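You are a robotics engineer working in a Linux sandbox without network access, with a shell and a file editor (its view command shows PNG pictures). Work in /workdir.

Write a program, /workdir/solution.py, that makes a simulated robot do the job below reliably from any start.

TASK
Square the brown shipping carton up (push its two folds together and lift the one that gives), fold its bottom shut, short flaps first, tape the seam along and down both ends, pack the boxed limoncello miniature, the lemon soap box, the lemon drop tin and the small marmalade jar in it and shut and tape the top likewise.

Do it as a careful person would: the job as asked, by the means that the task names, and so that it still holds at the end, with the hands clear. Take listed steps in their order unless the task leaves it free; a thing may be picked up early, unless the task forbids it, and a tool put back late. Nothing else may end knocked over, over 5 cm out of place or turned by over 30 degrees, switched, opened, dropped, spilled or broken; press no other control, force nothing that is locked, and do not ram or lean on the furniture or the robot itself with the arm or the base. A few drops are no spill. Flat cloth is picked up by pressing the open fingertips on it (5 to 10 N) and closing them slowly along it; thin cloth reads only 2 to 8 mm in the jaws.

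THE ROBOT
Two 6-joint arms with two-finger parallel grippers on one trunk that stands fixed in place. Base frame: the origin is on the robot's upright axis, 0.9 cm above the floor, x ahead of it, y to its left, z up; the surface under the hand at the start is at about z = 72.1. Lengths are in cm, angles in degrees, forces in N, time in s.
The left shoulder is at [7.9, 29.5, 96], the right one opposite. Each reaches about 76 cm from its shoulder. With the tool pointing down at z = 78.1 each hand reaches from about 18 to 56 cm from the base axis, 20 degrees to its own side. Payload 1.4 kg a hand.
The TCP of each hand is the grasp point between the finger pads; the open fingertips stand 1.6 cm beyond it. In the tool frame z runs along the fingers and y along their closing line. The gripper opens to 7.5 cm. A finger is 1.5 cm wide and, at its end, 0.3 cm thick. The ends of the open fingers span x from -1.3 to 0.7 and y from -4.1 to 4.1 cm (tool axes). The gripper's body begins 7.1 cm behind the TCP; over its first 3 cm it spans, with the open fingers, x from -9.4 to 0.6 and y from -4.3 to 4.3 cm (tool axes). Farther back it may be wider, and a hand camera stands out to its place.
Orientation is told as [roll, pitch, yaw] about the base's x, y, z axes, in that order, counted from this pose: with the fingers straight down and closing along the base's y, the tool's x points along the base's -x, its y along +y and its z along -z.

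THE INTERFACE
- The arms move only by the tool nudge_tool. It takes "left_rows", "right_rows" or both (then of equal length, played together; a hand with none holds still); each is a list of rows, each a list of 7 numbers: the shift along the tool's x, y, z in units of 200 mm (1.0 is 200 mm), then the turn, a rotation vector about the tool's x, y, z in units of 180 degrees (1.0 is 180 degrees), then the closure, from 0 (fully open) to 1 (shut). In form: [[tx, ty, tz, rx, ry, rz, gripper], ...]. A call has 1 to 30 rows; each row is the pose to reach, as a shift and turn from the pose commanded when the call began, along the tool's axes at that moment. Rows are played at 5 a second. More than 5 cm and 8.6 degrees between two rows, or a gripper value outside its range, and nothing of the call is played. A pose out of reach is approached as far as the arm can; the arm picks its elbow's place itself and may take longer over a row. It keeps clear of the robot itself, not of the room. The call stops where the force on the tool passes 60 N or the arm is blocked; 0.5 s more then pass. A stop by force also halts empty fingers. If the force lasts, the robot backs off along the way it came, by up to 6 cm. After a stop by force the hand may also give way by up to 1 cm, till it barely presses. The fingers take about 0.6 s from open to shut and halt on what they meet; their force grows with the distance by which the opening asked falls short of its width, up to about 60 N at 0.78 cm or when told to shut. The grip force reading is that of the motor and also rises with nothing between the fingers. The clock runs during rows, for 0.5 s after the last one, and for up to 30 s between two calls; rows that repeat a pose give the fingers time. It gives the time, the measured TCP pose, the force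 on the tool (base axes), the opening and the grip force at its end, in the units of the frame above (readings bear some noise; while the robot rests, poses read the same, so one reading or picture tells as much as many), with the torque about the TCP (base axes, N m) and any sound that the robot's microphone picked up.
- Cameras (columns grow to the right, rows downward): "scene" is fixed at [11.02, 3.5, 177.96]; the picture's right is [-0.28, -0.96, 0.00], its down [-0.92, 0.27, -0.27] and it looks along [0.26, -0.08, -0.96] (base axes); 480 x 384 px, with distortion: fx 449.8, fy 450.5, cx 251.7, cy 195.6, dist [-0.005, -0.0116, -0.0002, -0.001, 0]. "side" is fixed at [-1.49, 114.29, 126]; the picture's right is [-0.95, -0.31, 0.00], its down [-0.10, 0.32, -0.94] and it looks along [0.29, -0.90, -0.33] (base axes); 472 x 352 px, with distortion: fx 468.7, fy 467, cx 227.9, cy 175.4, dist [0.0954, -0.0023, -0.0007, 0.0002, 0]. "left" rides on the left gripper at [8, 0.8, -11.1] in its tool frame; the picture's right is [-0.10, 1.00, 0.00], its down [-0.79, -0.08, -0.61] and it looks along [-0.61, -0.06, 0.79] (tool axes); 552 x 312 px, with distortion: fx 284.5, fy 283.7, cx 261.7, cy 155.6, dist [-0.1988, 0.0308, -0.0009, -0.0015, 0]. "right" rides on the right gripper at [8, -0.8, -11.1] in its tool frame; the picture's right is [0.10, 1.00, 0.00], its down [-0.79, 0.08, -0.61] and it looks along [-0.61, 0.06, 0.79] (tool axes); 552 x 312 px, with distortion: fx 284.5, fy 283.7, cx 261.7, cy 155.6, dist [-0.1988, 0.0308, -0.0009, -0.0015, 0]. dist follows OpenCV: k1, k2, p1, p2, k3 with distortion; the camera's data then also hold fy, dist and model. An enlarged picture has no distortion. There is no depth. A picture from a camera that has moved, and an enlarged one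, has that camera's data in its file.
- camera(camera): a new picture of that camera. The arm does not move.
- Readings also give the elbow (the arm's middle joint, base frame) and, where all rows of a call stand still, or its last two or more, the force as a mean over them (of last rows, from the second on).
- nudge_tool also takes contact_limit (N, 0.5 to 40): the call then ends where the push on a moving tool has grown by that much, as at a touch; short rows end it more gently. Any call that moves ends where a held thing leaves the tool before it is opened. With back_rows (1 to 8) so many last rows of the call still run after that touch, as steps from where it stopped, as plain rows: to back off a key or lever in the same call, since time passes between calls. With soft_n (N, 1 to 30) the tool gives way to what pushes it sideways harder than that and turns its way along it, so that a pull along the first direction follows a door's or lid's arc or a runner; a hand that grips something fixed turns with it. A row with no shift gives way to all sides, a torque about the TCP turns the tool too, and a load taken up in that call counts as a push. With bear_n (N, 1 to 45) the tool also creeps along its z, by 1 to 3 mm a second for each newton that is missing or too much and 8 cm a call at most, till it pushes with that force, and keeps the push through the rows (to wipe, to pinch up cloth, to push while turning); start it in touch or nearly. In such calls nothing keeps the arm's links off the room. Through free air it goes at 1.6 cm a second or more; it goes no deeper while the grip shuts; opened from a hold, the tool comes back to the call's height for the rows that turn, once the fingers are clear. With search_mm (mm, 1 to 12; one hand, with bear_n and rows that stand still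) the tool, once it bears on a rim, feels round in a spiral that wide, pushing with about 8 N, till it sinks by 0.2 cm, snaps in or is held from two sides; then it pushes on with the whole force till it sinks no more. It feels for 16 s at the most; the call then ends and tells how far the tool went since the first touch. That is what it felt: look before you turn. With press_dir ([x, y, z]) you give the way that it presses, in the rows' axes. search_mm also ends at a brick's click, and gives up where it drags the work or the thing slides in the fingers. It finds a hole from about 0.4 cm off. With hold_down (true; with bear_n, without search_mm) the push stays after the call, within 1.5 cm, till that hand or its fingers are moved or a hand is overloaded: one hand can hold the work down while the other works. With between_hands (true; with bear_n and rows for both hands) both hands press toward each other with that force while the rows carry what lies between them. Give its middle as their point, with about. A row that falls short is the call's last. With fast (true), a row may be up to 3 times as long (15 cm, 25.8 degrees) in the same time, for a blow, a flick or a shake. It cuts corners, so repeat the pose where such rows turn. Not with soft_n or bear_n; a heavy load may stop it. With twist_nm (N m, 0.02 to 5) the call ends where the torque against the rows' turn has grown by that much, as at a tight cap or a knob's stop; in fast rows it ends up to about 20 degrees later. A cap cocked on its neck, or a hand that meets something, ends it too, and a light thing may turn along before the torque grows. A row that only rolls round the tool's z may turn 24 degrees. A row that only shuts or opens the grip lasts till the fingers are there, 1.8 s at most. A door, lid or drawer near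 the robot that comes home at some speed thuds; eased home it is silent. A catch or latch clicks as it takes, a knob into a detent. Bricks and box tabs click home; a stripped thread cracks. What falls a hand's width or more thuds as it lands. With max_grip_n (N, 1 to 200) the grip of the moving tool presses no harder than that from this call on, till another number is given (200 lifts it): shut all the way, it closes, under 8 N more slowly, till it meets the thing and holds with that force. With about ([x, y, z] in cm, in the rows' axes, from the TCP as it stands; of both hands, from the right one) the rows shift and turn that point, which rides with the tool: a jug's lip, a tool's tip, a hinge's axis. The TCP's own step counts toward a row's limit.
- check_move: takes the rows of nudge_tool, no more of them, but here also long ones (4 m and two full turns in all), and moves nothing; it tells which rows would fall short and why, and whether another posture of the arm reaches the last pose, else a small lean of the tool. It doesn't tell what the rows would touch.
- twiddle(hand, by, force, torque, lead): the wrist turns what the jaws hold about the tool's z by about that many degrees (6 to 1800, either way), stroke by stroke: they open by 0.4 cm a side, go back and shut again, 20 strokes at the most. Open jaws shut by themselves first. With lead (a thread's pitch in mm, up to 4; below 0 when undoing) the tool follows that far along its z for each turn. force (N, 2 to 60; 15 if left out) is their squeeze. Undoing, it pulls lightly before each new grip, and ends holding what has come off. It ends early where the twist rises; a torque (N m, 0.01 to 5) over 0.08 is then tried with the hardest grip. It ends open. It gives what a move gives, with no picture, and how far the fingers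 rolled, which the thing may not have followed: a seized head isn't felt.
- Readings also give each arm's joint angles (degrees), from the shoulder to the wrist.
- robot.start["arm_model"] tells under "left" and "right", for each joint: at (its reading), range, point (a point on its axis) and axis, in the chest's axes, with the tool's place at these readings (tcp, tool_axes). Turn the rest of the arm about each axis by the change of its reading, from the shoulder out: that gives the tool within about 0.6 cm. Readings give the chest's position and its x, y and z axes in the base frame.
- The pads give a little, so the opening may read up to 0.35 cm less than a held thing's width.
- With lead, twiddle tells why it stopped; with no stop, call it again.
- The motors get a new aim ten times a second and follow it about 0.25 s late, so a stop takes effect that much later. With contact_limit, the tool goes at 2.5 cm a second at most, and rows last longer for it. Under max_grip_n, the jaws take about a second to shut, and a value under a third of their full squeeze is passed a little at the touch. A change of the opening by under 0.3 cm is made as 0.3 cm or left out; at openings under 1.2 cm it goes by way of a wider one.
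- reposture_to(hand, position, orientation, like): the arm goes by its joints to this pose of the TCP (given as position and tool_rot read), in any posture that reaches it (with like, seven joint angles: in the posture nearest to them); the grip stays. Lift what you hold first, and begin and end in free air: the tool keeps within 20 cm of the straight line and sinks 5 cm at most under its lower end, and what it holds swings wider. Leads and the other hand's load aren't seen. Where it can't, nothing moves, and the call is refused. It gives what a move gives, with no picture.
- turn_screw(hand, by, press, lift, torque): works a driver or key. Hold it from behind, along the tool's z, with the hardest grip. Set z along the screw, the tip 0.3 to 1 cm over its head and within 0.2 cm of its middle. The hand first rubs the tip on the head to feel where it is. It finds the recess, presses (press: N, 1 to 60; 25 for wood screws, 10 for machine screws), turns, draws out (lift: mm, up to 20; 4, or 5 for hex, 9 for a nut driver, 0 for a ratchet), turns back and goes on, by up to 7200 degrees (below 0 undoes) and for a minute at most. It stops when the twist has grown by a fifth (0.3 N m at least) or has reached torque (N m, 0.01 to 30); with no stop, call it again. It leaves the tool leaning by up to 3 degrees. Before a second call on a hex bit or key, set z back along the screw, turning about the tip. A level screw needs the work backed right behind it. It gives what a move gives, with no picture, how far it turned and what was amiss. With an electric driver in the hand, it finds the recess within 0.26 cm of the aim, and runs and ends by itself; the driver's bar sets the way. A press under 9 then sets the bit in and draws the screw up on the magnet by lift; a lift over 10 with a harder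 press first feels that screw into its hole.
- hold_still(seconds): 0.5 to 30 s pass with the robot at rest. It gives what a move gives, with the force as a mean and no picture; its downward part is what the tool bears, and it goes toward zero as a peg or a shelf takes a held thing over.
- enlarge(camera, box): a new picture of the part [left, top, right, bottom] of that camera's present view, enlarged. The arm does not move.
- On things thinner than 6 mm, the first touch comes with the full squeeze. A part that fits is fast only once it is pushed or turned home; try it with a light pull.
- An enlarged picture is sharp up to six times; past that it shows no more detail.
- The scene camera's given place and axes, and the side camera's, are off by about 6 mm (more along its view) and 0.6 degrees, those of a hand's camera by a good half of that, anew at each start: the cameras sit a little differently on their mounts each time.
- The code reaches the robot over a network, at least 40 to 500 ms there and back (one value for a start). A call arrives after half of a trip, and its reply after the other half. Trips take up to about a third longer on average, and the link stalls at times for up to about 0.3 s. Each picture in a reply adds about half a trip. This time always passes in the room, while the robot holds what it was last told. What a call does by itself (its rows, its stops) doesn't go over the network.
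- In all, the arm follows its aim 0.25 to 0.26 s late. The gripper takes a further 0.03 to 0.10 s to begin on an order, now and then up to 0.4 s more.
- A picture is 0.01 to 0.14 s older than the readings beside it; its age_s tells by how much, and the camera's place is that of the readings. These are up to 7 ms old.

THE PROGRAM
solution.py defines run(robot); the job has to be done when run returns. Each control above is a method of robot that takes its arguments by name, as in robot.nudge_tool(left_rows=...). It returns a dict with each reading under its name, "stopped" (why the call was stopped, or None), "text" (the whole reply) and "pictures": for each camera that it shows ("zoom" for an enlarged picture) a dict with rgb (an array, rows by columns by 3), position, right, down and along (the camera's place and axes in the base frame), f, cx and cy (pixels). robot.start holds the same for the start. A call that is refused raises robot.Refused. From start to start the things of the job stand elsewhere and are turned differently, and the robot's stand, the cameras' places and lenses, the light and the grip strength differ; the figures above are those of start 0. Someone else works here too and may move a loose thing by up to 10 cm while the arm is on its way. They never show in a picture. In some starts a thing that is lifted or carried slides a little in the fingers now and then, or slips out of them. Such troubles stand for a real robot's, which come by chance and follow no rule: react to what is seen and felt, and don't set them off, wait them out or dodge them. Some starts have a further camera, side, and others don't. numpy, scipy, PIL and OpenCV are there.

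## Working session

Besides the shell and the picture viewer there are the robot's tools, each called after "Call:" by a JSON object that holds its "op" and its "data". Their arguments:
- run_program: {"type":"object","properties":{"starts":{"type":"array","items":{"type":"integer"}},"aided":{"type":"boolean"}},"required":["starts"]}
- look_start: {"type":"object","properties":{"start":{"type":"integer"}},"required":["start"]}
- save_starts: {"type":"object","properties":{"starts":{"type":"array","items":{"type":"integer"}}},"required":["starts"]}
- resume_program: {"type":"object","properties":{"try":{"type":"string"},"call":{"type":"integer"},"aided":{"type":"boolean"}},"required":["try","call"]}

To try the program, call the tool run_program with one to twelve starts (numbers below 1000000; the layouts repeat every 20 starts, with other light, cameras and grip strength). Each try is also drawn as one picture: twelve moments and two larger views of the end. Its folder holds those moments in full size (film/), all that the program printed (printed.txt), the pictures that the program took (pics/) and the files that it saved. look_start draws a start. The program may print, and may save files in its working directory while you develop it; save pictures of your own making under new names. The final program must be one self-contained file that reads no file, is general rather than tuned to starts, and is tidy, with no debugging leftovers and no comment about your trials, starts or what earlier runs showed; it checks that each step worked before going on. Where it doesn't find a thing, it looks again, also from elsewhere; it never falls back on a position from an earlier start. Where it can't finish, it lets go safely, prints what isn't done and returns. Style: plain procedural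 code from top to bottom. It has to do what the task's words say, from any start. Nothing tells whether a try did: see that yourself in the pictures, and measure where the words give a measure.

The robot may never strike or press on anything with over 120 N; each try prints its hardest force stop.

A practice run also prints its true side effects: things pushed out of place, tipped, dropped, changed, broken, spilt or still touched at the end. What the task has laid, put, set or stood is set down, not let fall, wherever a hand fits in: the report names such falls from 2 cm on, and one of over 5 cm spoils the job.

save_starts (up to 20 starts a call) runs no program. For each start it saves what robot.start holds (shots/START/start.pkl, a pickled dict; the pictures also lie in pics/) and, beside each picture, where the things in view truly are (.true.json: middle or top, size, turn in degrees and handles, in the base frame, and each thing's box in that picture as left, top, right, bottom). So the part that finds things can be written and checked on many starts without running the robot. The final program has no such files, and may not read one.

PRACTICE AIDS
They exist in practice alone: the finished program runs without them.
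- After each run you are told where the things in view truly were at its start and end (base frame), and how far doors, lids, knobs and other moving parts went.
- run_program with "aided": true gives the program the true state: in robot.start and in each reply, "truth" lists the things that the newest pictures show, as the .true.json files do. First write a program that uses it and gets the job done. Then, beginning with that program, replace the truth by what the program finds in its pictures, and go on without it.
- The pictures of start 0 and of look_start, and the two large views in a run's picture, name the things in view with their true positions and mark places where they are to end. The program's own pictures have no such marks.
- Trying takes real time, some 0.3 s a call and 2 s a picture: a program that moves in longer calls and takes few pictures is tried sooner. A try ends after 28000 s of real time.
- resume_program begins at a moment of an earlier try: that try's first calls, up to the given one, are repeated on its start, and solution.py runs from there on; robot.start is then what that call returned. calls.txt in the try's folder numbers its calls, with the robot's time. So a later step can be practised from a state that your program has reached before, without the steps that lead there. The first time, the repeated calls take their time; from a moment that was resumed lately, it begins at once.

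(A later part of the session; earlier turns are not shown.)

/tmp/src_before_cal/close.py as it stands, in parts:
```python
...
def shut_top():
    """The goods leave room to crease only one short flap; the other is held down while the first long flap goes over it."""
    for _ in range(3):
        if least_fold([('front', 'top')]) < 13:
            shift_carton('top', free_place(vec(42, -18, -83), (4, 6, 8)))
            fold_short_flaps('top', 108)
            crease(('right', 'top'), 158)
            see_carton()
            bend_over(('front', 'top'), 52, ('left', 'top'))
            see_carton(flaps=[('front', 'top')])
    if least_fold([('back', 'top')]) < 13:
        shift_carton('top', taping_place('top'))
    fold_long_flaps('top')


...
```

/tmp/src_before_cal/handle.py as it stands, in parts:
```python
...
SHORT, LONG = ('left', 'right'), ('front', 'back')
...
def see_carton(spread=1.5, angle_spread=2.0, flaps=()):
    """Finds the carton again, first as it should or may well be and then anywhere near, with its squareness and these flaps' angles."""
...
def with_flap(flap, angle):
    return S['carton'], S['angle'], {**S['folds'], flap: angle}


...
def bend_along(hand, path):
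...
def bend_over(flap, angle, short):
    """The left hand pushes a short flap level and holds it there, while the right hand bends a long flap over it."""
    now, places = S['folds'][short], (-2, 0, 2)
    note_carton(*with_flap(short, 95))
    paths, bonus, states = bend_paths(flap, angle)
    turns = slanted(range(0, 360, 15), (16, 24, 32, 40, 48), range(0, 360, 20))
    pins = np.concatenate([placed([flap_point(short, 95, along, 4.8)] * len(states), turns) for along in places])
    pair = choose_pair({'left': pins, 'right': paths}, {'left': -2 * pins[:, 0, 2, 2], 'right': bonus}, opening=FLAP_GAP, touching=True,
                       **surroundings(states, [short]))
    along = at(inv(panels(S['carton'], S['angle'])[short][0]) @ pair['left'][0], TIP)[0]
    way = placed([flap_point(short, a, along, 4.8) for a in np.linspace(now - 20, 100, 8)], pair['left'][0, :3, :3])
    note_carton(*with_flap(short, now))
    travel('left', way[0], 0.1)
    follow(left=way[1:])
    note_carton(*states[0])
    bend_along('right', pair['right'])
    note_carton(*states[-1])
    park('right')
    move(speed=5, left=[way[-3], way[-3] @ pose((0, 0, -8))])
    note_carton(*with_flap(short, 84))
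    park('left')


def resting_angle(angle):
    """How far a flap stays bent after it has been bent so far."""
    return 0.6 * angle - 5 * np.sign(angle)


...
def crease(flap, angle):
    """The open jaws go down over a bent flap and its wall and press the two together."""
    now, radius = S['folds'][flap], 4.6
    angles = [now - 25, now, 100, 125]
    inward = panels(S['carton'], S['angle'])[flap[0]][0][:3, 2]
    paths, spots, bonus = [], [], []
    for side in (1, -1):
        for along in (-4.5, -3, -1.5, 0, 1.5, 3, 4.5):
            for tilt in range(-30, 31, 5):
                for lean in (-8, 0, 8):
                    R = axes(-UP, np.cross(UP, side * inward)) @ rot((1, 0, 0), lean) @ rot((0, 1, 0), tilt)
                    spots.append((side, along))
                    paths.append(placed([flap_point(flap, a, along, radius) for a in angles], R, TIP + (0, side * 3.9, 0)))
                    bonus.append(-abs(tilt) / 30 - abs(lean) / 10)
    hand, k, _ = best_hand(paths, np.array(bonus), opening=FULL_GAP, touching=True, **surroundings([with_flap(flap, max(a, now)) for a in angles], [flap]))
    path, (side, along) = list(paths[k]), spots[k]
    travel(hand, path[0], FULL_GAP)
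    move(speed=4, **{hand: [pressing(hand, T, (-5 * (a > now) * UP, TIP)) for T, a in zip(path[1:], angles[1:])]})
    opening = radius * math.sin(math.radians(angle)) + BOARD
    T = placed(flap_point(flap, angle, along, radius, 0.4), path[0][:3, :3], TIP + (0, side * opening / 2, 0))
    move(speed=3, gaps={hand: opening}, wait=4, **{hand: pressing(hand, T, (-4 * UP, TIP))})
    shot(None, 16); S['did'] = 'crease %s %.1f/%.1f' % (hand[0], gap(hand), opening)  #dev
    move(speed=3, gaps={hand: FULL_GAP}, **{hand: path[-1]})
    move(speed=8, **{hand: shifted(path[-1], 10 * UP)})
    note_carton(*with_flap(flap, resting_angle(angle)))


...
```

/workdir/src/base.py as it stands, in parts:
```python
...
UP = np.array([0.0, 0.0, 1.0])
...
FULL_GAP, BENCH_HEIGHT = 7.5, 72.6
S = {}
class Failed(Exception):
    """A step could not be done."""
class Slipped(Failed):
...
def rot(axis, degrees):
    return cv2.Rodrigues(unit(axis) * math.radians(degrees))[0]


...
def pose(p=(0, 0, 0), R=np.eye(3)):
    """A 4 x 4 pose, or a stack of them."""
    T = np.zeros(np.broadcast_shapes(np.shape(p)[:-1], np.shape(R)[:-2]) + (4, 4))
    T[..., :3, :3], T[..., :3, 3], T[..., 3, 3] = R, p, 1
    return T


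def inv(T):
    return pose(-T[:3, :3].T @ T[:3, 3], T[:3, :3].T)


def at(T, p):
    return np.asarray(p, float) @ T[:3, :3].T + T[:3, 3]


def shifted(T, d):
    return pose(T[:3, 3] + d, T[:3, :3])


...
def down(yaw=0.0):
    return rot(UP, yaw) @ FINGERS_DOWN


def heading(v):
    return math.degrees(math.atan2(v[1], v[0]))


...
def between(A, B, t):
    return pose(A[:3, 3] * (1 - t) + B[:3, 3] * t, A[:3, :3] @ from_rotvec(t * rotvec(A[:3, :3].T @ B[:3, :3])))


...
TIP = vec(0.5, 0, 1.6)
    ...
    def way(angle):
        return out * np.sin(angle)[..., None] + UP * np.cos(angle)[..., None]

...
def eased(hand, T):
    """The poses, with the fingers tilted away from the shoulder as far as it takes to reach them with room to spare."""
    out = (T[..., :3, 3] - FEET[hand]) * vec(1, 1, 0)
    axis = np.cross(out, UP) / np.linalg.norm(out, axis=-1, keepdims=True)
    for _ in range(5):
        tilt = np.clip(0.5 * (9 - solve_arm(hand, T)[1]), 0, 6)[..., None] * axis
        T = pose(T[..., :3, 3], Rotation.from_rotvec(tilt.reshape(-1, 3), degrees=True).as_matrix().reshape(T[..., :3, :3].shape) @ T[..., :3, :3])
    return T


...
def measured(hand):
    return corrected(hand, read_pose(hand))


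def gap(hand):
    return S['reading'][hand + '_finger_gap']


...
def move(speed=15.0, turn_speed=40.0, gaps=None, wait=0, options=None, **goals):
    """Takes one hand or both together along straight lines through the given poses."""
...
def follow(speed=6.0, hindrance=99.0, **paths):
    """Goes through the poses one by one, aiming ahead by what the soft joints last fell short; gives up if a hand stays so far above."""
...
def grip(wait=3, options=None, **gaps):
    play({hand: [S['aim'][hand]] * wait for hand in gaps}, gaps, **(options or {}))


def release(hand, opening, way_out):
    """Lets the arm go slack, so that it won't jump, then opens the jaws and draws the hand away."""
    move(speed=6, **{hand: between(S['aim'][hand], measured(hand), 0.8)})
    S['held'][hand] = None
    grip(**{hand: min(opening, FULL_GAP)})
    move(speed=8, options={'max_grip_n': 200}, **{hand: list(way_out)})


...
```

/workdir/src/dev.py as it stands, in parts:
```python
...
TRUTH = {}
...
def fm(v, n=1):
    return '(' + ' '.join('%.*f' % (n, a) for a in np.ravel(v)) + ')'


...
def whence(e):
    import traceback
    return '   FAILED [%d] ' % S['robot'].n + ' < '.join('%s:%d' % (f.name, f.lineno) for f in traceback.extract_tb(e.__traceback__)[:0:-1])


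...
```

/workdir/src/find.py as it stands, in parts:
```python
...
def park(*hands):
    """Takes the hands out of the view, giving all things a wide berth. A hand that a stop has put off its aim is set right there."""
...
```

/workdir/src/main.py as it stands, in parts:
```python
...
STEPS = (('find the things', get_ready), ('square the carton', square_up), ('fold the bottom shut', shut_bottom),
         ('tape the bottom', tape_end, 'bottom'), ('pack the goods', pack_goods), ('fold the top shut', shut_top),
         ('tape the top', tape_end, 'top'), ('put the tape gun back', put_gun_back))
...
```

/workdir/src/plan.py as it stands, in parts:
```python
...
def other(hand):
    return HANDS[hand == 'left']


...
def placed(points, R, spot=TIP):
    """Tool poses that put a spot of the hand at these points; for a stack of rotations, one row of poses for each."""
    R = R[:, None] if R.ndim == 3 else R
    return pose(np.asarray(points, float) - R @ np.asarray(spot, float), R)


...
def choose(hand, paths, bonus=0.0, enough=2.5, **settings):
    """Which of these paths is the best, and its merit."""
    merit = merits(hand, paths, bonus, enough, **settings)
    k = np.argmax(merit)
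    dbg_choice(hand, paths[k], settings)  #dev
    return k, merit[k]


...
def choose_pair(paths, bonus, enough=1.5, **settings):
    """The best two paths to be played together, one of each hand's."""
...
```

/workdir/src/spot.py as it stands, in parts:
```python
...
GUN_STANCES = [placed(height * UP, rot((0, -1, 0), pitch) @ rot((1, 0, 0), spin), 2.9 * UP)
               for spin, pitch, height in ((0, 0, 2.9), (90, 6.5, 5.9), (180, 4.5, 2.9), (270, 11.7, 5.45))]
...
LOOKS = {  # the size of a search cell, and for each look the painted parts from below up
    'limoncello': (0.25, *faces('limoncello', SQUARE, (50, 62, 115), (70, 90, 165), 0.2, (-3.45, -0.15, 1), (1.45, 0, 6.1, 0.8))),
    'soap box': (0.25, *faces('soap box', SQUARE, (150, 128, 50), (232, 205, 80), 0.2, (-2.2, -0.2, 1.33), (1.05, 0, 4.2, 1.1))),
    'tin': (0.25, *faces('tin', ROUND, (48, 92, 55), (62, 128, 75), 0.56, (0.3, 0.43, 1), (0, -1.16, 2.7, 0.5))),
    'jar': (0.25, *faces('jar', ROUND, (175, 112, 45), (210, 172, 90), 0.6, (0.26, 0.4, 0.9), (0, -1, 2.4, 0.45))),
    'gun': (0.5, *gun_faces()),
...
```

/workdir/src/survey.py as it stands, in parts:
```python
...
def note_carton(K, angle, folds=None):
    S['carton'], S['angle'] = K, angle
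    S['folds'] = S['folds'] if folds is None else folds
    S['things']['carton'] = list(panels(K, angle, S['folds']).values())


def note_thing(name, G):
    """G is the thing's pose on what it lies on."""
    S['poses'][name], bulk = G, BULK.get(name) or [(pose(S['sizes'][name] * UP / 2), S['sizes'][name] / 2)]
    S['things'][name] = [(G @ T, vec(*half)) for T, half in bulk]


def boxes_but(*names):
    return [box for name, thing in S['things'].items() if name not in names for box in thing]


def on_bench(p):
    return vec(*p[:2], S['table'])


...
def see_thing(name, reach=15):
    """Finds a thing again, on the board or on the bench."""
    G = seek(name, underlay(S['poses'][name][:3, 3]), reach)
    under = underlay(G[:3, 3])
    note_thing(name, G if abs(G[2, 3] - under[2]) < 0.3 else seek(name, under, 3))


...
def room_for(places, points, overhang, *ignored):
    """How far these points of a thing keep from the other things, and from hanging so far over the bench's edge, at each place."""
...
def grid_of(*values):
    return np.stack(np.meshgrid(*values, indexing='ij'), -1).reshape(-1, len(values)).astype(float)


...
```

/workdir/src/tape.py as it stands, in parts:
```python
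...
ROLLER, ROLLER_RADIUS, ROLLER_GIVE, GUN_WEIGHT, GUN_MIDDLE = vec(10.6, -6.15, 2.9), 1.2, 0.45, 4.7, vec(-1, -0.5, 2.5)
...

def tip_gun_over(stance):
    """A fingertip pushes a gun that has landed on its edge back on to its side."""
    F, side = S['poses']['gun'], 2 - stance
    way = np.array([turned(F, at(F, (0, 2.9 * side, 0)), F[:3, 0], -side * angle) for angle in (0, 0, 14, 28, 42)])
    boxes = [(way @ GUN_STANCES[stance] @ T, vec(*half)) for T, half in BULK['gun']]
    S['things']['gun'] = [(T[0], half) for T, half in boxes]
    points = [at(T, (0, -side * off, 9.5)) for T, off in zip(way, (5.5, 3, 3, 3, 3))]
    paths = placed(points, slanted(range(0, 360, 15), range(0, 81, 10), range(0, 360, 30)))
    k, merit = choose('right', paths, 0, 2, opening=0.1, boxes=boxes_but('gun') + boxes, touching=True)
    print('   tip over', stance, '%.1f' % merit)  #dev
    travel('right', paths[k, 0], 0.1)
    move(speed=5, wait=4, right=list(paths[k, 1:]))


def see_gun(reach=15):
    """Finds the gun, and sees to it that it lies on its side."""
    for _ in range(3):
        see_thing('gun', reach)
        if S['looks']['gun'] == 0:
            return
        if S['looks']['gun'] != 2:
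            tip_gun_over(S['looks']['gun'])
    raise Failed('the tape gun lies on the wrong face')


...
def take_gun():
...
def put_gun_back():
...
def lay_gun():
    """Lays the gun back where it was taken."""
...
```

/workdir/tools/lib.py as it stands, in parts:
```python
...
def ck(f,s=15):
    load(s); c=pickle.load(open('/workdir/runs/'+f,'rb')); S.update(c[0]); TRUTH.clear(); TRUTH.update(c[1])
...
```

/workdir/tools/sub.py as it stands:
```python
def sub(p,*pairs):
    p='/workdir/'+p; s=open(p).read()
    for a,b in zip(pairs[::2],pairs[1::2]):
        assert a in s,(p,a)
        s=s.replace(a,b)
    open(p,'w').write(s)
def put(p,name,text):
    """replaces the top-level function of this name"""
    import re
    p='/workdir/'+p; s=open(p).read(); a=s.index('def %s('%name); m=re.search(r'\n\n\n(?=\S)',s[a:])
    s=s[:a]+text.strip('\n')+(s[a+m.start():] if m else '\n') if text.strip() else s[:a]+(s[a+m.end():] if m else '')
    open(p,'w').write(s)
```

```bash
cd /workdir && cp -r src /tmp/src_c23 && cat > /tmp/e2.py <<'EOF'
exec(open('tools/sub.py').read())
put('src/tape.py','tip_gun_over','''def turn_gun_over(stance):
    """Takes a gun that has landed on another face by its handle, and turns it so far that it settles on its plate."""
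    F, hull = S['poses']['gun'], np.vstack([points for _, points in LOOKS['gun'][1]])
    G, ways, bonus = F @ GUN_STANCES[stance], [], []
    for ahead, yaw, pitch, spin in grid_of((-6, 0, 6), range(-75, 76, 15), range(-45, 46, 15), range(-45, 46, 15)):
        tilt = rot(UP, yaw) @ rot((0, 1, 0), pitch) @ rot((1, 0, 0), spin)
        end = placed(at(F, (ahead, 0, 0)), S['gun home'][:3, :3] @ tilt, GUN_MIDDLE)
        end = shifted(end, (S['table'] + 0.4 - at(end, hull)[:, 2].min()) * UP)
        if tilt[2, 2] > 0.6 and room_for(end, hull, 4, 'gun') > 2:
            ways.append([G, G] + [shifted(between(G, end, t), 7 * UP) for t in np.linspace(0, 1, 7)] + [end, end])
            bonus.append(2 * tilt[2, 2] - abs(yaw) / 150)
    grips = [pose(at(G, (-11, -2.75, 2.9)), F[:3, :3] @ rot((0, 1, 0), -lean) @ down(yaw)) for lean in range(-20, 71, 10) for yaw in (0, 180)]
    paths = np.array(ways)[:, None] @ inv(G) @ np.array(grips)[:, None]
    paths[:, :, (0, -1)] = paths[:, :, (0, -1)] @ pose((0, 0, -7))
    paths = paths.reshape(-1, *paths.shape[2:])
    k, merit = choose('right', paths, np.repeat(bonus, len(grips)), 2, opening=6, boxes=boxes_but('gun'), touching=True)
    print('   turn over', stance, '%.1f' % merit, 'lean', k % 20 // 2 * 10 - 20, 'end up', fm(ways[k // 20][-1][2, :3], 2), 'at', fm(ways[k // 20][-1][:2, 3]), '%.0f' % heading(ways[k // 20][-1][:3, 0]))  #dev
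    if merit < -3:
        raise Failed('the tape gun cannot be turned over')
    travel('right', paths[k, 0], 6)
    follow(right=paths[k, (0, 1, 1)])
    grip(right=0, wait=5)
    if gap('right') > 1.5:
        follow(8, right=paths[k, 2:-1])
    release('right', FULL_GAP, [paths[k, -1], eased('right', shifted(paths[k, -1], 5 * UP))])
    note_thing('gun', pose(on_bench(ways[k // len(grips)][-1][:3, 3]), rot(UP, heading(ways[k // len(grips)][-1][:3, 0]))))
''')
sub('src/tape.py',"""        if S['looks']['gun'] != 2:
            tip_gun_over(S['looks']['gun'])
""","""        turn_gun_over(S['looks']['gun'])
""")
sub('src/handle.py','''    """The left hand pushes a short flap level and holds it there, while the right hand bends a long flap over it."""
    now, places = S['folds'][short], (-2, 0, 2)''','''    """The hand on a short flap's side pushes it level and holds it there, while the other hand bends a long flap over it."""
    now, places, holder, bender = S['folds'][short], (-2, 0, 2), short[0], other(short[0])''',
"""choose_pair({'left': pins, 'right': paths}, {'left': -2 * pins[:, 0, 2, 2], 'right': bonus},""","""choose_pair({holder: pins, bender: paths}, {holder: -2 * pins[:, 0, 2, 2], bender: bonus},""",
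"@ pair['left'][0], TIP)[0]","@ pair[holder][0], TIP)[0]",
"pair['left'][0, :3, :3])","pair[holder][0, :3, :3])",
"""    travel('left', way[0], 0.1)
    follow(left=way[1:])""","""    travel(holder, way[0], 0.1)
    follow(**{holder: way[1:]})""",
"""    bend_along('right', pair['right'])
    note_carton(*states[-1])
    park('right')
    move(speed=5, left=[way[-3], way[-3] @ pose((0, 0, -8))])
    note_carton(*with_flap(short, 84))
    park('left')""","""    bend_along(bender, pair[bender])
    note_carton(*states[-1])
    park(bender)
    move(speed=5, **{holder: [way[-3], way[-3] @ pose((0, 0, -8))]})
    note_carton(*with_flap(short, 84))
    park(holder)""",
'''"""The open jaws go down over a bent flap and its wall and press the two together."""''','''"""The open jaws go down over a bent flap and its wall and press the two together; tells whether nothing was in between."""''',
"""    move(speed=3, gaps={hand: FULL_GAP}, **{hand: path[-1]})
    move(speed=8, **{hand: shifted(path[-1], 10 * UP)})
    note_carton(*with_flap(flap, resting_angle(angle)))
""","""    sharp = gap(hand) < opening + 0.5
    move(speed=3, gaps={hand: FULL_GAP}, **{hand: path[-1]})
    move(speed=8, **{hand: shifted(path[-1], 10 * UP)})
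    note_carton(*with_flap(flap, resting_angle(angle if sharp else 130)))
    return sharp
""")
sub('src/close.py',"""            crease(('right', 'top'), 158)
            see_carton()
            bend_over(('front', 'top'), 52, ('left', 'top'))
            see_carton(flaps=[('front', 'top')])
""","""            springy = SHORT[:1] if crease(('right', 'top'), 158) else SHORT
            see_carton()
            for wall, angle in zip(springy, (52, 60)):
                bend_over(('front', 'top'), angle, (wall, 'top'))
                see_carton(flaps=[('front', 'top')])
""")
EOF
python3 /tmp/e2.py; grep -h "crease" runs/1[12]*_start*/log.txt | awk '{print $4}' | sort | uniq -c; cat > /tmp/t1.py <<'EOF'
exec(open('/workdir/tools/lib.py').read())
import time
class Stop(Exception): pass
def travel(*a,**k): raise Stop
for r in '160 161 163 164 165 166 167 169 170 171 178'.split():
  for st in (1,2,3):
    ck('121_start%s/ck_3.pkl'%r); S['verbose']=1; t=time.time()
    print(r,fm(S['poses']['gun'][:2,3]),'%.0f'%heading(S['poses']['gun'][:3,0]),end='')
    try: turn_gun_over(st)
    except (Stop,Failed): pass
print(time.time()-t)
EOF
python3 /tmp/t1.py
```

```text
      1 1.8/2.1:
     31 1.9/2.1:
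     21 2.0/2.1:
     43 2.1/2.1:
      2 3.2/2.1:
      1 3.3/2.1:
160 (33.1 -51.4) 6   turn over 1 4.1 lean -20 end up (0.26 0.48 0.84) at (40.4 -49.0) 6
160 (33.1 -51.4) 6   turn over 2 -6.1 lean 50 end up (-0.71 0.35 0.61) at (38.3 -49.2) 6
160 (33.1 -51.4) 6   turn over 3 3.7 lean 40 end up (-0.50 -0.22 0.84) at (38.7 -50.7) -39
161 (42.8 -71.8) 7   turn over 1 4.4 lean 30 end up (-0.26 0.25 0.93) at (49.0 -69.9) 7
161 (42.8 -71.8) 7   turn over 2 1.0 lean 40 end up (-0.71 0.35 0.61) at (47.9 -69.5) 7
161 (42.8 -71.8) 7   turn over 3 4.0 lean 50 end up (-0.26 -0.25 0.93) at (48.9 -71.4) -38
163 (42.3 -58.7) -10   turn over 1 4.4 lean 30 end up (-0.26 0.25 0.93) at (48.7 -58.7) -10
163 (42.3 -58.7) -10   turn over 2 -6.5 lean 60 end up (-0.71 -0.35 0.61) at (35.2 -58.3) -10
163 (42.3 -58.7) -10   turn over 3 4.2 lean 50 end up (-0.26 -0.25 0.93) at (48.4 -60.0) -25
164 (66.6 -44.3) 10   turn over 1 4.3 lean 40 end up (-0.26 0.25 0.93) at (60.9 -44.2) 10
164 (66.6 -44.3) 10   turn over 2 -6.6 lean 60 end up (-0.71 -0.35 0.61) at (60.2 -46.5) 25
164 (66.6 -44.3) 10   turn over 3 4.2 lean 50 end up (-0.26 -0.25 0.93) at (72.8 -43.6) -20
165 (38.0 -52.7) 0   turn over 1 4.3 lean 20 end up (-0.26 0.48 0.84) at (44.5 -51.0) 0
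165 (38.0 -52.7) 0   turn over 2 -6.4 lean 60 end up (-0.71 -0.18 0.68) at (30.9 -52.9) 0
165 (38.0 -52.7) 0   turn over 3 4.1 lean 60 end up (-0.26 -0.25 0.93) at (44.3 -52.9) -15
166 (51.3 -59.4) 11   turn over 1 4.4 lean 30 end up (-0.26 0.25 0.93) at (57.4 -57.1) 11
166 (51.3 -59.4) 11   turn over 2 -6.4 lean 60 end up (-0.71 -0.18 0.68) at (44.4 -61.0) 11
166 (51.3 -59.4) 11   turn over 3 4.0 lean 50 end up (-0.26 -0.25 0.93) at (57.4 -58.6) -34
167 (63.7 -36.7) 25   turn over 1 4.1 lean 20 end up (0.00 0.50 0.87) at (57.9 -37.3) 40
167 (63.7 -36.7) 25   turn over 2 -6.4 lean 60 end up (-0.71 -0.18 0.68) at (57.5 -40.1) 40
167 (63.7 -36.7) 25   turn over 3 4.1 lean 50 end up (-0.26 -0.25 0.93) at (69.4 -34.3) -5
169 (37.4 -47.8) 18   turn over 1 4.2 lean 20 end up (-0.26 0.48 0.84) at (43.0 -44.1) 18
169 (37.4 -47.8) 18   turn over 2 -6.1 lean 50 end up (-0.71 0.35 0.61) at (36.2 -46.4) 18
169 (37.4 -47.8) 18   turn over 3 3.9 lean 40 end up (0.00 -0.50 0.87) at (43.9 -46.9) -12
170 (64.6 -40.7) 46   turn over 1 4.3 lean 40 end up (-0.26 0.25 0.93) at (68.2 -35.3) 46
170 (64.6 -40.7) 46   turn over 2 1.1 lean 40 end up (-0.71 0.35 0.61) at (67.1 -35.6) 46
170 (64.6 -40.7) 46   turn over 3 3.9 lean 50 end up (-0.26 -0.25 0.93) at (69.0 -36.6) -14
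171 (56.1 -57.5) 11   turn over 1 4.4 lean 30 end up (-0.26 0.25 0.93) at (62.1 -55.2) 11
171 (56.1 -57.5) 11   turn over 2 -6.5 lean 60 end up (-0.71 -0.35 0.61) at (55.3 -58.5) 11
171 (56.1 -57.5) 11   turn over 3 4.1 lean 50 end up (-0.26 -0.25 0.93) at (62.1 -56.7) -34
178 (35.6 -55.7) 22   turn over 1 4.2 lean 10 end up (-0.26 0.48 0.84) at (41.0 -51.8) 22
178 (35.6 -55.7) 22   turn over 2 -6.1 lean 50 end up (-0.71 0.35 0.61) at (40.0 -52.2) 22
178 (35.6 -55.7) 22   turn over 3 3.8 lean 40 end up (0.00 -0.50 0.87) at (41.8 -54.7) -23
2.0469794273376465
```

```bash
cd /workdir && cat > /tmp/e3.py <<'EOF'
exec(open('tools/sub.py').read())
sub('src/tape.py',"range(-45, 46, 15), range(-45, 46, 15)):","range(-30, 31, 15), range(-90, 91, 15)):",
"if tilt[2, 2] > 0.6 and room_for","if tilt[2, 2] > (-0.1 if stance == 2 else 0.6) and room_for",
"bonus.append(2 * tilt[2, 2] - abs(yaw) / 150)","bonus.append(2 * tilt[2, 2] - abs(yaw) / 150 - abs(pitch) / 60)",
"and turns it so far that it settles on its plate.","and turns it a quarter of the way round, toward its plate.",
"""    for _ in range(3):
        see_thing('gun', reach)""","""    for _ in range(5):
        see_thing('gun', reach)""")
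EOF
python3 /tmp/e3.py; sed -i 's/for st in (1,2,3)/for st in (2,)/' /tmp/t1.py; python3 /tmp/t1.py; sed -n 1,75p src/dev.py
```

```text
160 (33.1 -51.4) 6   turn over 2 -0.1 lean -20 end up (0.50 -0.87 0.00) at (37.2 -52.8) -69
161 (42.8 -71.8) 7   turn over 2 2.0 lean 30 end up (-0.50 0.84 0.22) at (35.9 -70.0) 37
163 (42.3 -58.7) -10   turn over 2 2.0 lean 30 end up (-0.50 0.87 0.00) at (49.7 -57.4) -10
164 (66.6 -44.3) 10   turn over 2 2.1 lean 40 end up (0.00 -1.00 0.00) at (72.6 -46.0) -20
165 (38.0 -52.7) 0   turn over 2 1.7 lean 40 end up (-0.50 0.87 0.00) at (45.8 -50.6) -15
166 (51.3 -59.4) 11   turn over 2 1.8 lean 30 end up (-0.50 0.87 0.00) at (52.6 -57.0) -4
167 (63.7 -36.7) 25   turn over 2 1.9 lean 40 end up (-0.26 -0.97 0.00) at (63.6 -39.3) -20
169 (37.4 -47.8) 18   turn over 2 1.5 lean 30 end up (-0.50 0.87 0.00) at (35.7 -45.7) 63
170 (64.6 -40.7) 46   turn over 2 2.0 lean 30 end up (-0.50 0.84 0.22) at (58.2 -43.6) 76
171 (56.1 -57.5) 11   turn over 2 1.9 lean 40 end up (-0.26 0.97 0.00) at (63.3 -54.0) -4
178 (35.6 -55.7) 22   turn over 2 1.7 lean 30 end up (-0.50 0.87 0.00) at (39.9 -51.1) 52
2.7254533767700195
# ---------------------------------------------------------------- development aids
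import pickle, time, os
np.set_printoptions(precision=2, suppress=True, linewidth=200)
TRUTH = {}


class Spy:
    def __init__(self, robot):
        self.r = robot; self.start = robot.start; self.Refused = robot.Refused; self.n = 0; self.log = []; self.hardest = ''
        self.keep(robot.start)
    def keep(self, reply):
        for t in reply.get('truth') or []:
            TRUTH[t['name'].replace('brown shipping ', '')] = dict(t, call=self.n)
    def __getattr__(self, name):
        def call(**k):
            self.n += 1
            reply = getattr(self.r, name)(**k)
            self.keep(reply)
            if 'left_position' in reply and 'aim' in S:
                self.log.append((self.n, {k: v for k, v in reply.items() if k not in ('pictures', 'text')}, dict(S['aim'])))
                if len(self.log) % 5 == 0 or 'out of reach' in reply['text']: pickle.dump(self.log, open('log.pkl', 'wb'))
            if name == 'check_move' and (falls_short(reply) or not S.get('checked')): S['checked'] = 1; print('   check', reply['text'][:300].replace('\n', ' | '))
            if name in ('nudge_tool', 'hold_still', 'reposture_to'):
                extra = [l for l in reply['text'].split('\n') if not l.startswith(('stops so far', 'clock', 'left_', 'right_', 'chest', 'left joints', 'right joints', 'heard: rip')) and not (l.startswith('hardest') and l == self.hardest)]
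                self.hardest = next((l for l in reply['text'].split('\n') if l.startswith('hardest')), self.hardest)
                if extra: print('   [%d]' % self.n, ' | '.join(extra))
            return reply
        return call


def force(hand):
    return np.array(S['reading'][hand + '_force'], float)


def show(tag, *hands):
    for h in hands or HANDS:
        M, A = measured(h), S['aim'][h]
        print('[%d] %s %s' % (S['robot'].n, tag, h[0]), fm(M[:3, 3]), 'err', fm(M[:3, 3] - A[:3, 3]), 'rot', fm(rotvec(M[:3, :3] @ A[:3, :3].T), 0), 'F', fm(force(h), 0), 'gap', gap(h))


def raw_project(c, P):
    d = np.asarray(P, float) - c['position']
    z = d @ c['along']
    return vec(c['cx'] + c['f'] * (d @ c['right']) / z, c['cy'] + c['f'] * (d @ c['down']) / z), z


def peek(cam, centre, radius):
    c = S['cams'][cam]
    (u, v), z = raw_project(c, centre)
    h, w = c['shape']
    a = min(c['f'] * radius / z, w / 2); b = a * h / w
    u = np.clip(u, a, w - a); v = np.clip(v, b, h - b)
    return S['robot'].enlarge(camera=cam, box=[int(u - a), int(v - b), int(u + a), int(v + b)])['pictures']['zoom']


def tstate(tag='', gun=False):
    n = S['robot'].n
    out = []
    for k, t in TRUTH.items():
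        if t['call'] != n: continue
        if k == 'carton' or (gun and k == 'blue tape gun'): out.append('%s %s yaw %g tilt %s' % (k, fm(t['centre']), t.get('yaw'), t.get('tilt')))
        elif 'now' in t and abs(t['now']) > 1.0 and k not in ('carton back wall',): out.append('%s=%g' % (''.join(w[0] if i else w[:2] for i, w in enumerate(k.split()[1:3])), t['now']))
    print('[%d] %s truth:' % (n, tag), '; '.join(out))


def checkpoint(name):
    note(S['robot'].hold_still(seconds=0.5))
    pickle.dump(({k: v for k, v in S.items() if k not in ('robot', 'whole')}, TRUTH, S['robot'].n), open('ck_%s.pkl' % name, 'wb'))
    print('CHECKPOINT', name, 'call', S['robot'].n, 'clock', S['reading']['clock'])


def dev_begin(robot, state=None):
    spy = Spy(robot)
    if state and robot.start['clock'] > 0:
        import base64, zlib
```

```bash
cd /workdir && cat > exp/flip.py <<'EOF'
#use base plan see spot find survey square handle tape close pack main dev
def tg(tag):
    t = TRUTH.get('blue tape gun', {})
    print(tag, 'seen', S['looks']['gun'], fm(S['poses']['gun'][:2, 3]), '%.0f' % heading(S['poses']['gun'][:3, 0]), 'true', t.get('centre'), t.get('yaw'), t.get('tilt'), 'age', S['robot'].n - t.get('call', 0))
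def upset():
    home = S['gun home']; S['lost at'] = measured('right')
    for _ in range(4):
        see_thing('gun'); tg('upset')
        st = S['looks']['gun']
        if st == 2: break
        S['gun home'] = home @ pose(R=rot((1, 0, 0), 180)); GUN_STANCES[0], GUN_STANCES[2] = GUN_STANCES[2], GUN_STANCES[0]
        try: turn_gun_over(st or 2)
        finally: S['gun home'] = home; GUN_STANCES[0], GUN_STANCES[2] = GUN_STANCES[2], GUN_STANCES[0]
def right_it():
    global turn_gun_over
    f = turn_gun_over
    def turn_gun_over(s): tg('right'); f(s)
    see_gun(); tg('flat'); take_gun(); lay_gun(); put_gun_back(); tg('home'); print('home was', fm(S['gun home'][:2, 3]), heading(S['gun home'][:3, 0]))
whole_job = run; STEPS = STEPS[:1] + (('upset', upset), ('right', right_it))
SEE_LEGS = True
def run(robot):
    import sys, contextlib
    with open('log.txt', 'w', buffering=1) as f, contextlib.redirect_stdout(f):
        try: whole_job(robot)
        except Exception as e: print('CRASH', repr(e), whence(e))
    lines = open('log.txt').read().split('\n')
    print('\n'.join(l[:150] for l in lines if l.startswith(('Trouble', 'CRASH', 'Not done', 'The carton'))))
EOF
python3 tools/build.py exp/flip.py
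```

```text
!! DUPLICATE ['STEPS'] MISSING []
```

Call:
{"op": "run_program", "data": {"starts": [162,164,169], "aided": true}}

```text
start 162: the program ran to its end; ended at 725 s after 240 calls; force stops 0; side effects: none; picture: runs/122_start162/film.png
truly, at the start (base frame, cm): brown shipping carton middle [34.8, -30.2, 72.5], turned -95.0 degrees; boxed limoncello miniature middle [58.3, -7.5, 75.1], turned 59.0 degrees; brown shipping carton inside top [30.3, -29.8, 80.2], turned -95.0 degrees; lemon soap box middle [64.9, -11.9, 74.7], turned 59.0 degrees; lemon drop tin middle [47.7, -5.9, 74.6], turned 56.0 degrees; small marmalade jar middle [52.9, 1.8, 75.1], turned 56.0 degrees; brown shipping carton left bottom flap middle [26.6, -25.9, 73.2], turned to 0.0 degrees (shut 90.0, open 0.0); terracotta tile middle [54.9, 40.3, 72.8], turned 78.0 degrees; brown shipping carton front bottom flap middle [25.9, -29.4, 72.5], turned to 0.0 degrees (shut 90.0, open 0.0); brown shipping carton left wall middle [35.1, -26.7, 73.2], turned to 2.0 degrees (shut 90.0, open 0.0); brown shipping carton back bottom flap middle [24.6, -44.3, 73.4], turned to 0.0 degrees (shut 90.0, open 0.0); brown shipping carton back wall middle [33.5, -45.1, 73.4], turned to 178.0 degrees (shut 90.0, open 0.0); brown shipping carton left top flap middle [43.5, -27.4, 73.2], turned to 0.0 degrees (shut 90.0, open 0.0); brown shipping carton front top flap middle [43.6, -30.9, 72.5], turned to 0.0 degrees (shut 90.0, open 0.0); brown shipping carton back top flap middle [42.3, -45.9, 73.4], turned to 0.0 degrees (shut 90.0, open 0.0); folded blue t-shirt middle [73.7, 35.1, 77.5], turned -102.0 degrees
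truly, at the end (base frame, cm): brown shipping carton middle [41.7, -28.6, 72.5], turned -105.0 degrees; boxed limoncello miniature middle [58.3, -7.5, 75.1], turned 59.0 degrees; brown shipping carton inside top [37.4, -27.5, 80.2], turned -105.0 degrees; lemon soap box middle [64.9, -11.9, 74.7], turned 59.0 degrees; lemon drop tin middle [47.7, -5.9, 74.6], turned 56.0 degrees; small marmalade jar middle [52.9, 1.8, 75.1], turned 56.0 degrees
truly, parts that move: brown shipping carton left bottom flap turns from 90 (shut) to 0 (open) degrees: 0 at the start, 0 to 0 on the way, -0 at the end; brown shipping carton front bottom flap turns from 90 (shut) to 0 (open) degrees: 0 at the start, 0 to 0 on the way, 0 at the end; brown shipping carton left wall turns from 90 (shut) to 0 (open) degrees: 2 at the start, 2 to 2 on the way, 2 at the end; brown shipping carton back bottom flap turns from 90 (shut) to 0 (open) degrees: 0 at the start, 0 to 0 on the way, 0 at the end; brown shipping carton back wall turns from 90 (shut) to 0 (open) degrees: 178 at the start, 178 to 178 on the way, 178 at the end; brown shipping carton left top flap turns from 90 (shut) to 0 (open) degrees: 0 at the start, 0 to 0.2 on the way, 0.2 at the end; brown shipping carton front top flap turns from 90 (shut) to 0 (open) degrees: 0 at the start, 0 to 0.1 on the way, 0.1 at the end; brown shipping carton back top flap turns from 90 (shut) to 0 (open) degrees: 0 at the start, 0 to 0.6 on the way, 0.5 at the end
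Trouble: the gun is not to be seen
Trouble: the gun is not to be seen
Trouble: the gun is not to be seen
Trouble: the gun is not to be seen
Trouble: the gun is not to be seen
Not done: upset, right

start 164: the program ran to its end; ended at 884 s after 308 calls; force stops 0; side effects: none; picture: runs/122_start164/film.png
truly, at the start (base frame, cm): brown shipping carton middle [44.4, -10.2, 73.2], turned -69.0 degrees; boxed limoncello miniature middle [47.5, 25.9, 75.8], turned 169.0 degrees; brown shipping carton inside top [40.2, -11.8, 80.9], turned -69.0 degrees; lemon soap box middle [49.3, 33.6, 75.4], turned 169.0 degrees; lemon drop tin middle [49.8, 15.3, 75.4], turned 166.0 degrees; small marmalade jar middle [40.5, 17.5, 75.8], turned 166.0 degrees; brown shipping carton left bottom flap middle [35.2, -10.1, 73.8], turned to 0.0 degrees (shut 90.0, open 0.0); brown shipping carton front bottom flap middle [36.1, -13.5, 73.2], turned to 0.0 degrees (shut 90.0, open 0.0); brown shipping carton left wall middle [43.1, -6.9, 73.8], turned to 2.0 degrees (shut 90.0, open 0.0); terracotta tile middle [30.7, 65.3, 73.4], turned -77.0 degrees; brown shipping carton back bottom flap middle [41.6, -27.4, 74.1], turned to 0.0 degrees (shut 90.0, open 0.0); brown shipping carton left top flap middle [51.0, -3.8, 73.8], turned to 0.0 degrees (shut 90.0, open 0.0); brown shipping carton front top flap middle [52.6, -7.0, 73.2], turned to 0.0 degrees (shut 90.0, open 0.0); brown shipping carton back wall middle [49.8, -24.2, 74.1], turned to 178.0 degrees (shut 90.0, open 0.0); folded blue t-shirt middle [49.8, 68.9, 78.2], turned -77.0 degrees; brown shipping carton back top flap middle [58.1, -20.9, 74.1], turned to 0.0 degrees (shut 90.0, open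 0.0)
truly, at the end (base frame, cm): brown shipping carton middle [49.8, -13.2, 73.2], turned -106.0 degrees; boxed limoncello miniature middle [47.5, 25.9, 75.8], turned 169.0 degrees; brown shipping carton inside top [45.5, -11.9, 80.9], turned -106.0 degrees; lemon soap box middle [49.3, 33.6, 75.4], turned 169.0 degrees; lemon drop tin middle [49.8, 15.3, 75.4], turned 166.0 degrees; small marmalade jar middle [40.5, 17.5, 75.8], turned 166.0 degrees
truly, parts that move: brown shipping carton left bottom flap turns from 90 (shut) to 0 (open) degrees: 0 at the start, 0 to 0.4 on the way, 0.4 at the end; brown shipping carton front bottom flap turns from 90 (shut) to 0 (open) degrees: 0 at the start, 0 to 0 on the way, -0 at the end; brown shipping carton left wall turns from 90 (shut) to 0 (open) degrees: 2 at the start, 2 to 2 on the way, 2 at the end; brown shipping carton back bottom flap turns from 90 (shut) to 0 (open) degrees: 0 at the start, 0 to 0 on the way, 0 at the end; brown shipping carton left top flap turns from 90 (shut) to 0 (open) degrees: 0 at the start, 0 to 0 on the way, 0 at the end; brown shipping carton front top flap turns from 90 (shut) to 0 (open) degrees: 0 at the start, 0 to 0 on the way, 0 at the end; brown shipping carton back wall turns from 90 (shut) to 0 (open) degrees: 178 at the start, 178 to 178 on the way, 178 at the end; brown shipping carton back top flap turns from 90 (shut) to 0 (open) degrees: 0 at the start, 0 to 0.5 on the way, 0.5 at the end
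Trouble: the gun is not to be seen
Trouble: the gun is not to be seen
Trouble: the gun is not to be seen
Trouble: the gun is not to be seen
Trouble: the tape gun cannot be turned over
Trouble: the tape gun cannot be turned over
Trouble: the tape gun cannot be turned over
Trouble: the tape gun cannot be turned over
Trouble: the tape gun cannot be turned over
Not done: right

start 169: the program ran to its end; ended at 852 s after 334 calls; force stops 1, the hardest at 62 N; side effects: none; picture: runs/122_start169/film.png
truly, at the start (base frame, cm): boxed limoncello miniature middle [40.3, 16.9, 74.7], turned -107.0 degrees; brown shipping carton inside top [27.4, -15.9, 79.9], turned -11.0 degrees; lemon soap box middle [31.9, 20.0, 74.3], turned -107.0 degrees; lemon drop tin middle [52.3, 17.7, 74.4], turned -110.0 degrees; small marmalade jar middle [48.9, 8.5, 75.0], turned -110.0 degrees; terracotta tile middle [38.5, 60.7, 72.5], turned -95.0 degrees; brown shipping carton back bottom flap middle [41.3, -23.2, 73.1], turned to 0.0 degrees (shut 90.0, open 0.0); brown shipping carton front bottom flap middle [26.6, -20.3, 72.2], turned to 0.0 degrees (shut 90.0, open 0.0); brown shipping carton left bottom flap middle [23.2, -19.2, 72.9], turned to 0.0 degrees (shut 90.0, open 0.0); brown shipping carton back wall middle [43.0, -14.5, 73.1], turned to 178.0 degrees (shut 90.0, open 0.0); brown shipping carton left wall middle [24.9, -10.9, 72.9], turned to 2.0 degrees (shut 90.0, open 0.0); brown shipping carton back top flap middle [44.7, -5.8, 73.1], turned to 0.0 degrees (shut 90.0, open 0.0); folded blue t-shirt middle [57.8, 58.2, 77.2], turned -95.0 degrees; brown shipping carton front top flap middle [30.0, -2.9, 72.2], turned to 0.0 degrees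 (shut 90.0, open 0.0); brown shipping carton left top flap middle [26.5, -2.6, 72.9], turned to 0.0 degrees (shut 90.0, open 0.0); folded blue t-shirt middle [57.9, 57.7, 75.1], turned -93.0 degrees
truly, at the end (base frame, cm): boxed limoncello miniature middle [40.3, 16.9, 74.7], turned -107.0 degrees; brown shipping carton inside top [42.5, -12.3, 79.9], turned -98.0 degrees; lemon soap box middle [31.9, 20.0, 74.3], turned -107.0 degrees; lemon drop tin middle [52.3, 17.7, 74.4], turned -110.0 degrees; small marmalade jar middle [48.9, 8.5, 75.0], turned -110.0 degrees
truly, parts that move: brown shipping carton back bottom flap turns from 90 (shut) to 0 (open) degrees: 0 at the start, 0 to 0.5 on the way, 0.5 at the end; brown shipping carton front bottom flap turns from 90 (shut) to 0 (open) degrees: 0 at the start, 0 to 0 on the way, 0 at the end; brown shipping carton left bottom flap turns from 90 (shut) to 0 (open) degrees: 0 at the start, 0 to 0.1 on the way, 0.1 at the end; brown shipping carton back wall turns from 90 (shut) to 0 (open) degrees: 178 at the start, 178 to 178 on the way, 178 at the end; brown shipping carton left wall turns from 90 (shut) to 0 (open) degrees: 2 at the start, 2 to 2 on the way, 2 at the end; brown shipping carton back top flap turns from 90 (shut) to 0 (open) degrees: 0 at the start, 0 to 0 on the way, 0 at the end; brown shipping carton front top flap turns from 90 (shut) to 0 (open) degrees: 0 at the start, 0 to 0 on the way, 0 at the end; brown shipping carton left top flap turns from 90 (shut) to 0 (open) degrees: 0 at the start, 0 to 0.4 on the way, 0.4 at the end
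Trouble: a hand met something
The carton is packed, and taped at both ends.
```

```bash
cd /workdir; for s in 162 164 169; do echo == $s; sed -n '/CHECKPOINT 1/,$p' runs/122_start$s/log.txt | head -48 | cut -c1-170; done
```

```text
== 162
CHECKPOINT 1 call 123 clock 354.1
   seek gun scene 0.24 (38.5 -71.9 71.8) -55 False 7
   seek gun right 0.83 (38.5 -72.0 71.8) -5 True 6
upset seen 0 (38.5 -72.0) -5 true [34.9, -72.0, 75.3] -5.0 0 age 1
   turn over 2 2.0 lean 40 end up (-0.50 0.84 -0.22) at (47.1 -72.2) -50
   seek gun scene 0.18 (62.9 -62.2 71.8) -21 False 4
   seek gun right 0.32 (32.6 -79.7 71.8) 164 False 4
   seek gun right 0.40 (34.4 -84.2 71.8) -64 False 4
   seek gun right 0.49 (43.6 -90.7 71.8) -13 True 7
Trouble: the gun is not to be seen
   FAILED [156] seek:1114 < see_thing:1119 < upset:2763
[164] take_stock: (40 -36 -105) a2  sh0.94 | a2 
   seek gun scene 0.18 (62.9 -62.2 71.8) -21 False 4
   seek gun right 0.34 (32.6 -79.7 71.8) 165 False 4
   seek gun right 0.36 (34.4 -84.0 71.8) -64 False 4
   seek gun right 0.49 (43.6 -90.7 71.8) -9 True 7
Trouble: the gun is not to be seen
   FAILED [175] seek:1114 < see_thing:1119 < upset:2763
[183] take_stock: (40 -36 -105) a2  sh0.93 | a2 
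   seek gun scene 0.18 (62.9 -62.2 71.8) -21 False 4
   seek gun right 0.31 (32.6 -79.7 71.8) 164 False 4
   seek gun right 0.36 (34.4 -84.0 71.8) -64 False 4
   seek gun right 0.50 (43.6 -90.7 71.8) -10 True 7
Trouble: the gun is not to be seen
   FAILED [194] seek:1114 < see_thing:1119 < upset:2763
[202] take_stock: (40 -36 -105) a2  sh0.94 | a2 
   seek gun scene 0.18 (62.9 -62.2 71.8) -21 False 4
   seek gun right 0.32 (32.6 -79.8 71.8) 165 False 4
   seek gun right 0.36 (34.4 -84.0 71.8) -64 False 4
   seek gun right 0.50 (43.6 -90.7 71.8) -12 True 7
Trouble: the gun is not to be seen
   FAILED [213] seek:1114 < see_thing:1119 < upset:2763
[221] take_stock: (40 -36 -105) a2  sh0.94 | a2 
   seek gun scene 0.18 (62.9 -62.2 71.8) -21 False 4
   seek gun right 0.31 (32.8 -79.8 71.8) 164 False 4
   seek gun right 0.37 (34.3 -84.0 71.8) -64 False 4
   seek gun right 0.50 (43.6 -90.7 71.8) -11 True 7
Trouble: the gun is not to be seen
   FAILED [232] seek:1114 < see_thing:1119 < upset:2763
[240] take_stock: (40 -36 -105) a2  sh0.94 | a2 
Not done: upset, right
== 164
CHECKPOINT 1 call 94 clock 265.0
upset seen 0 (66.6 -44.1) 10 true [63.4, -45.9, 75.9] 11.0 0 age 7
   turn over 2 2.3 lean 20 end up (0.00 -1.00 -0.00) at (73.9 -45.4) 10
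   seek gun scene 0.55 (64.6 -48.7 72.5) -18 True 4
   seek gun right 0.59 (66.1 -44.2 72.5) 1 True 4
upset seen 3 (66.1 -44.2) 1 true [61.6, -44.0, 77.9] -2.0 90 age 1
   turn over 3 4.3 lean 30 end up (0.00 -0.50 -0.87) at (73.4 -45.6) 10
   [123] stopped in row 5 (right hand): the held thing left the tool; the commanded pose is now the measured one
   seek gun scene 0.52 (60.9 -49.9 72.5) -17 True 7
   seek gun right 0.50 (62.7 -34.6 72.5) 27 True 4
   seek gun right 0.31 (57.0 -37.4 72.5) 179 False 4
   seek gun right 0.53 (79.7 -33.1 72.5) 86 False 4
Trouble: the gun is not to be seen
   FAILED [146] seek:1114 < see_thing:1119 < upset:2763
[154] take_stock: (48 -21 -105) a2  sh0.87 | a2 
   seek gun scene 0.52 (61.0 -49.6 72.5) -15 True 7
   seek gun right 0.50 (62.9 -34.9 72.5) 27 True 4
   seek gun right 0.32 (60.4 -37.1 72.5) 37 True 4
   seek gun right 0.54 (81.0 -39.4 72.5) 82 False 4
Trouble: the gun is not to be seen
   FAILED [165] seek:1114 < see_thing:1119 < upset:2763
[173] take_stock: (48 -21 -105) a2  sh0.87 | a2 
   seek gun scene 0.52 (61.2 -49.4 72.5) -15 True 7
   seek gun right 0.51 (62.9 -34.6 72.5) 27 True 4
   seek gun right 0.30 (57.5 -37.3 72.5) 179 False 4
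   seek gun right 0.54 (81.2 -39.4 72.5) 83 False 4
Trouble: the gun is not to be seen
   FAILED [184] seek:1114 < see_thing:1119 < upset:2763
[192] take_stock: (48 -21 -105) a2  sh0.87 | a2 
   seek gun scene 0.52 (61.2 -49.4 72.5) -15 True 7
   seek gun right 0.51 (62.9 -34.6 72.5) 27 True 4
   seek gun right 0.30 (57.5 -37.3 72.5) 179 False 4
   seek gun right 0.54 (81.0 -39.4 72.5) 85 False 4
Trouble: the gun is not to be seen
   FAILED [203] seek:1114 < see_thing:1119 < upset:2763
[211] take_stock: (48 -21 -105) a2  sh0.88 | a2 
   seek gun scene 0.52 (61.2 -49.4 72.5) -15 True 7
   seek gun right 0.49 (62.9 -34.4 72.5) 27 True 4
   seek gun right 0.30 (57.2 -37.3 72.5) 179 False 4
   seek gun right 0.56 (81.4 -39.1 72.5) 83 False 4
   seek gun right 0.60 (66.4 -41.1 72.5) 48 True 4
upset seen 1 (66.4 -41.1) 48 true [63.0, -43.5, 77.9] 51.0 90 age 1
   turn over 1 2.9 lean 50 end up (0.00 0.50 -0.87) at (67.2 -40.1) 10
upset seen 0 (64.0 -42.6) -4 true [60.8, -43.4, 76.0] -4.0 1 age 2
   turn over 2 2.2 lean 30 end up (-0.26 -0.97 -0.00) at (71.3 -45.3) 10
   seek gun scene 0.57 (78.8 -51.5 72.5) 39 True 7
upset seen 2 (78.8 -51.5) 39 true [64.8, -41.4, 80.8] -11.0 90 age 2
CHECKPOINT 2 call 263 clock 784.9
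== 169
CHECKPOINT 1 call 166 clock 487.5
upset seen 0 (37.2 -47.7) 18 true [34.3, -49.9, 74.9] 20.0 0 age 11
   turn over 2 1.8 lean 50 end up (-0.50 0.84 -0.22) at (44.7 -43.9) -11
   seek gun scene 0.39 (33.9 -40.2 71.6) 99 True 4
   seek gun right 0.59 (34.2 -58.5 71.6) -48 True 4
upset seen 3 (34.2 -58.5) -48 true [36.0, -53.4, 79.8] -68.0 90 age 0
   turn over 3 4.2 lean -10 end up (0.00 -0.50 -0.87) at (39.7 -64.3) 19
   seek gun scene 0.67 (39.5 -60.6 71.6) -57 True 4
upset seen 1 (39.5 -60.6) -57 true [37.4, -56.5, 77.0] -57.0 90 age 2
   turn over 1 3.8 lean 40 end up (0.00 0.50 -0.87) at (44.0 -65.4) -26
   [215] the right forearm leant on something, up to 16 N
   [216] the right forearm leant on something, up to 17 N
   [217] the right forearm leant on something, up to 10 N
upset seen 0 (40.0 -68.0) -51 true [37.2, -66.0, 74.9] -50.0 0 age 2
   turn over 2 1.9 lean 10 end up (-0.00 -1.00 -0.00) at (46.5 -72.2) 79
   [229] stopped in row 3 (right hand): the force on the tool passed its limit at 62 N (the readings are from after the stop); the commanded pose is now the measured one
Trouble: a hand met something
   FAILED [229] play:370 < move:391 < follow:398 < turn_gun_over:1916 < upset:2767
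   [238] heard: thud | stopped in row 10 (right hand): the held thing left the tool; the commanded pose is now the measured one
[240] take_stock: (46 -21 -99) a2  sh0.78 | a2  OFF 0.0 180
   seek gun scene 0.73 (43.4 -61.0 71.6) -8 True 7
upset seen 2 (43.4 -61.0) -8 true [40.2, -60.1, 75.0] -9.0 180 age 3
CHECKPOINT 2 call 242 clock 659.0
   seek gun scene 0.73 (43.2 -61.0 71.6) -9 True 7
right seen 2 (43.2 -61.0) -9 true [40.2, -60.1, 75.0] -9.0 180 age 5
   turn over 2 1.8 lean 40 end up (-0.26 0.97 0.00) at (51.2 -60.2) -26
   seek gun scene 0.70 (55.0 -58.9 71.6) -35 True 4
right seen 1 (55.0 -58.9) -35 true [44.4, -55.0, 83.5] -39.0 86 age 2
   turn over 1 4.2 lean 10 end up (0.00 0.50 0.87) at (50.5 -53.5) 19
flat seen 0 (49.7 -53.5) 6 true [46.7, -55.0, 74.9] 7.0 0 age 2
   gun move [ 0.  0. 30.] room 6.5
   close gun 0.57 (0.3 -0.3) 1
   close gun 0.68 (0.3 -0.3) 1
   gun grip 2.19
   close gun 0.55 (0.2 -0.5) 1
home seen 0 (37.3 -47.7) 19 true [34.5, -50.0, 74.9] 19.0 0 age 2
home was (37.2 -47.7) 19.199999999940793
CHECKPOINT 3 call 328 clock 845.3
The carton is packed, and taped at both ends.
```

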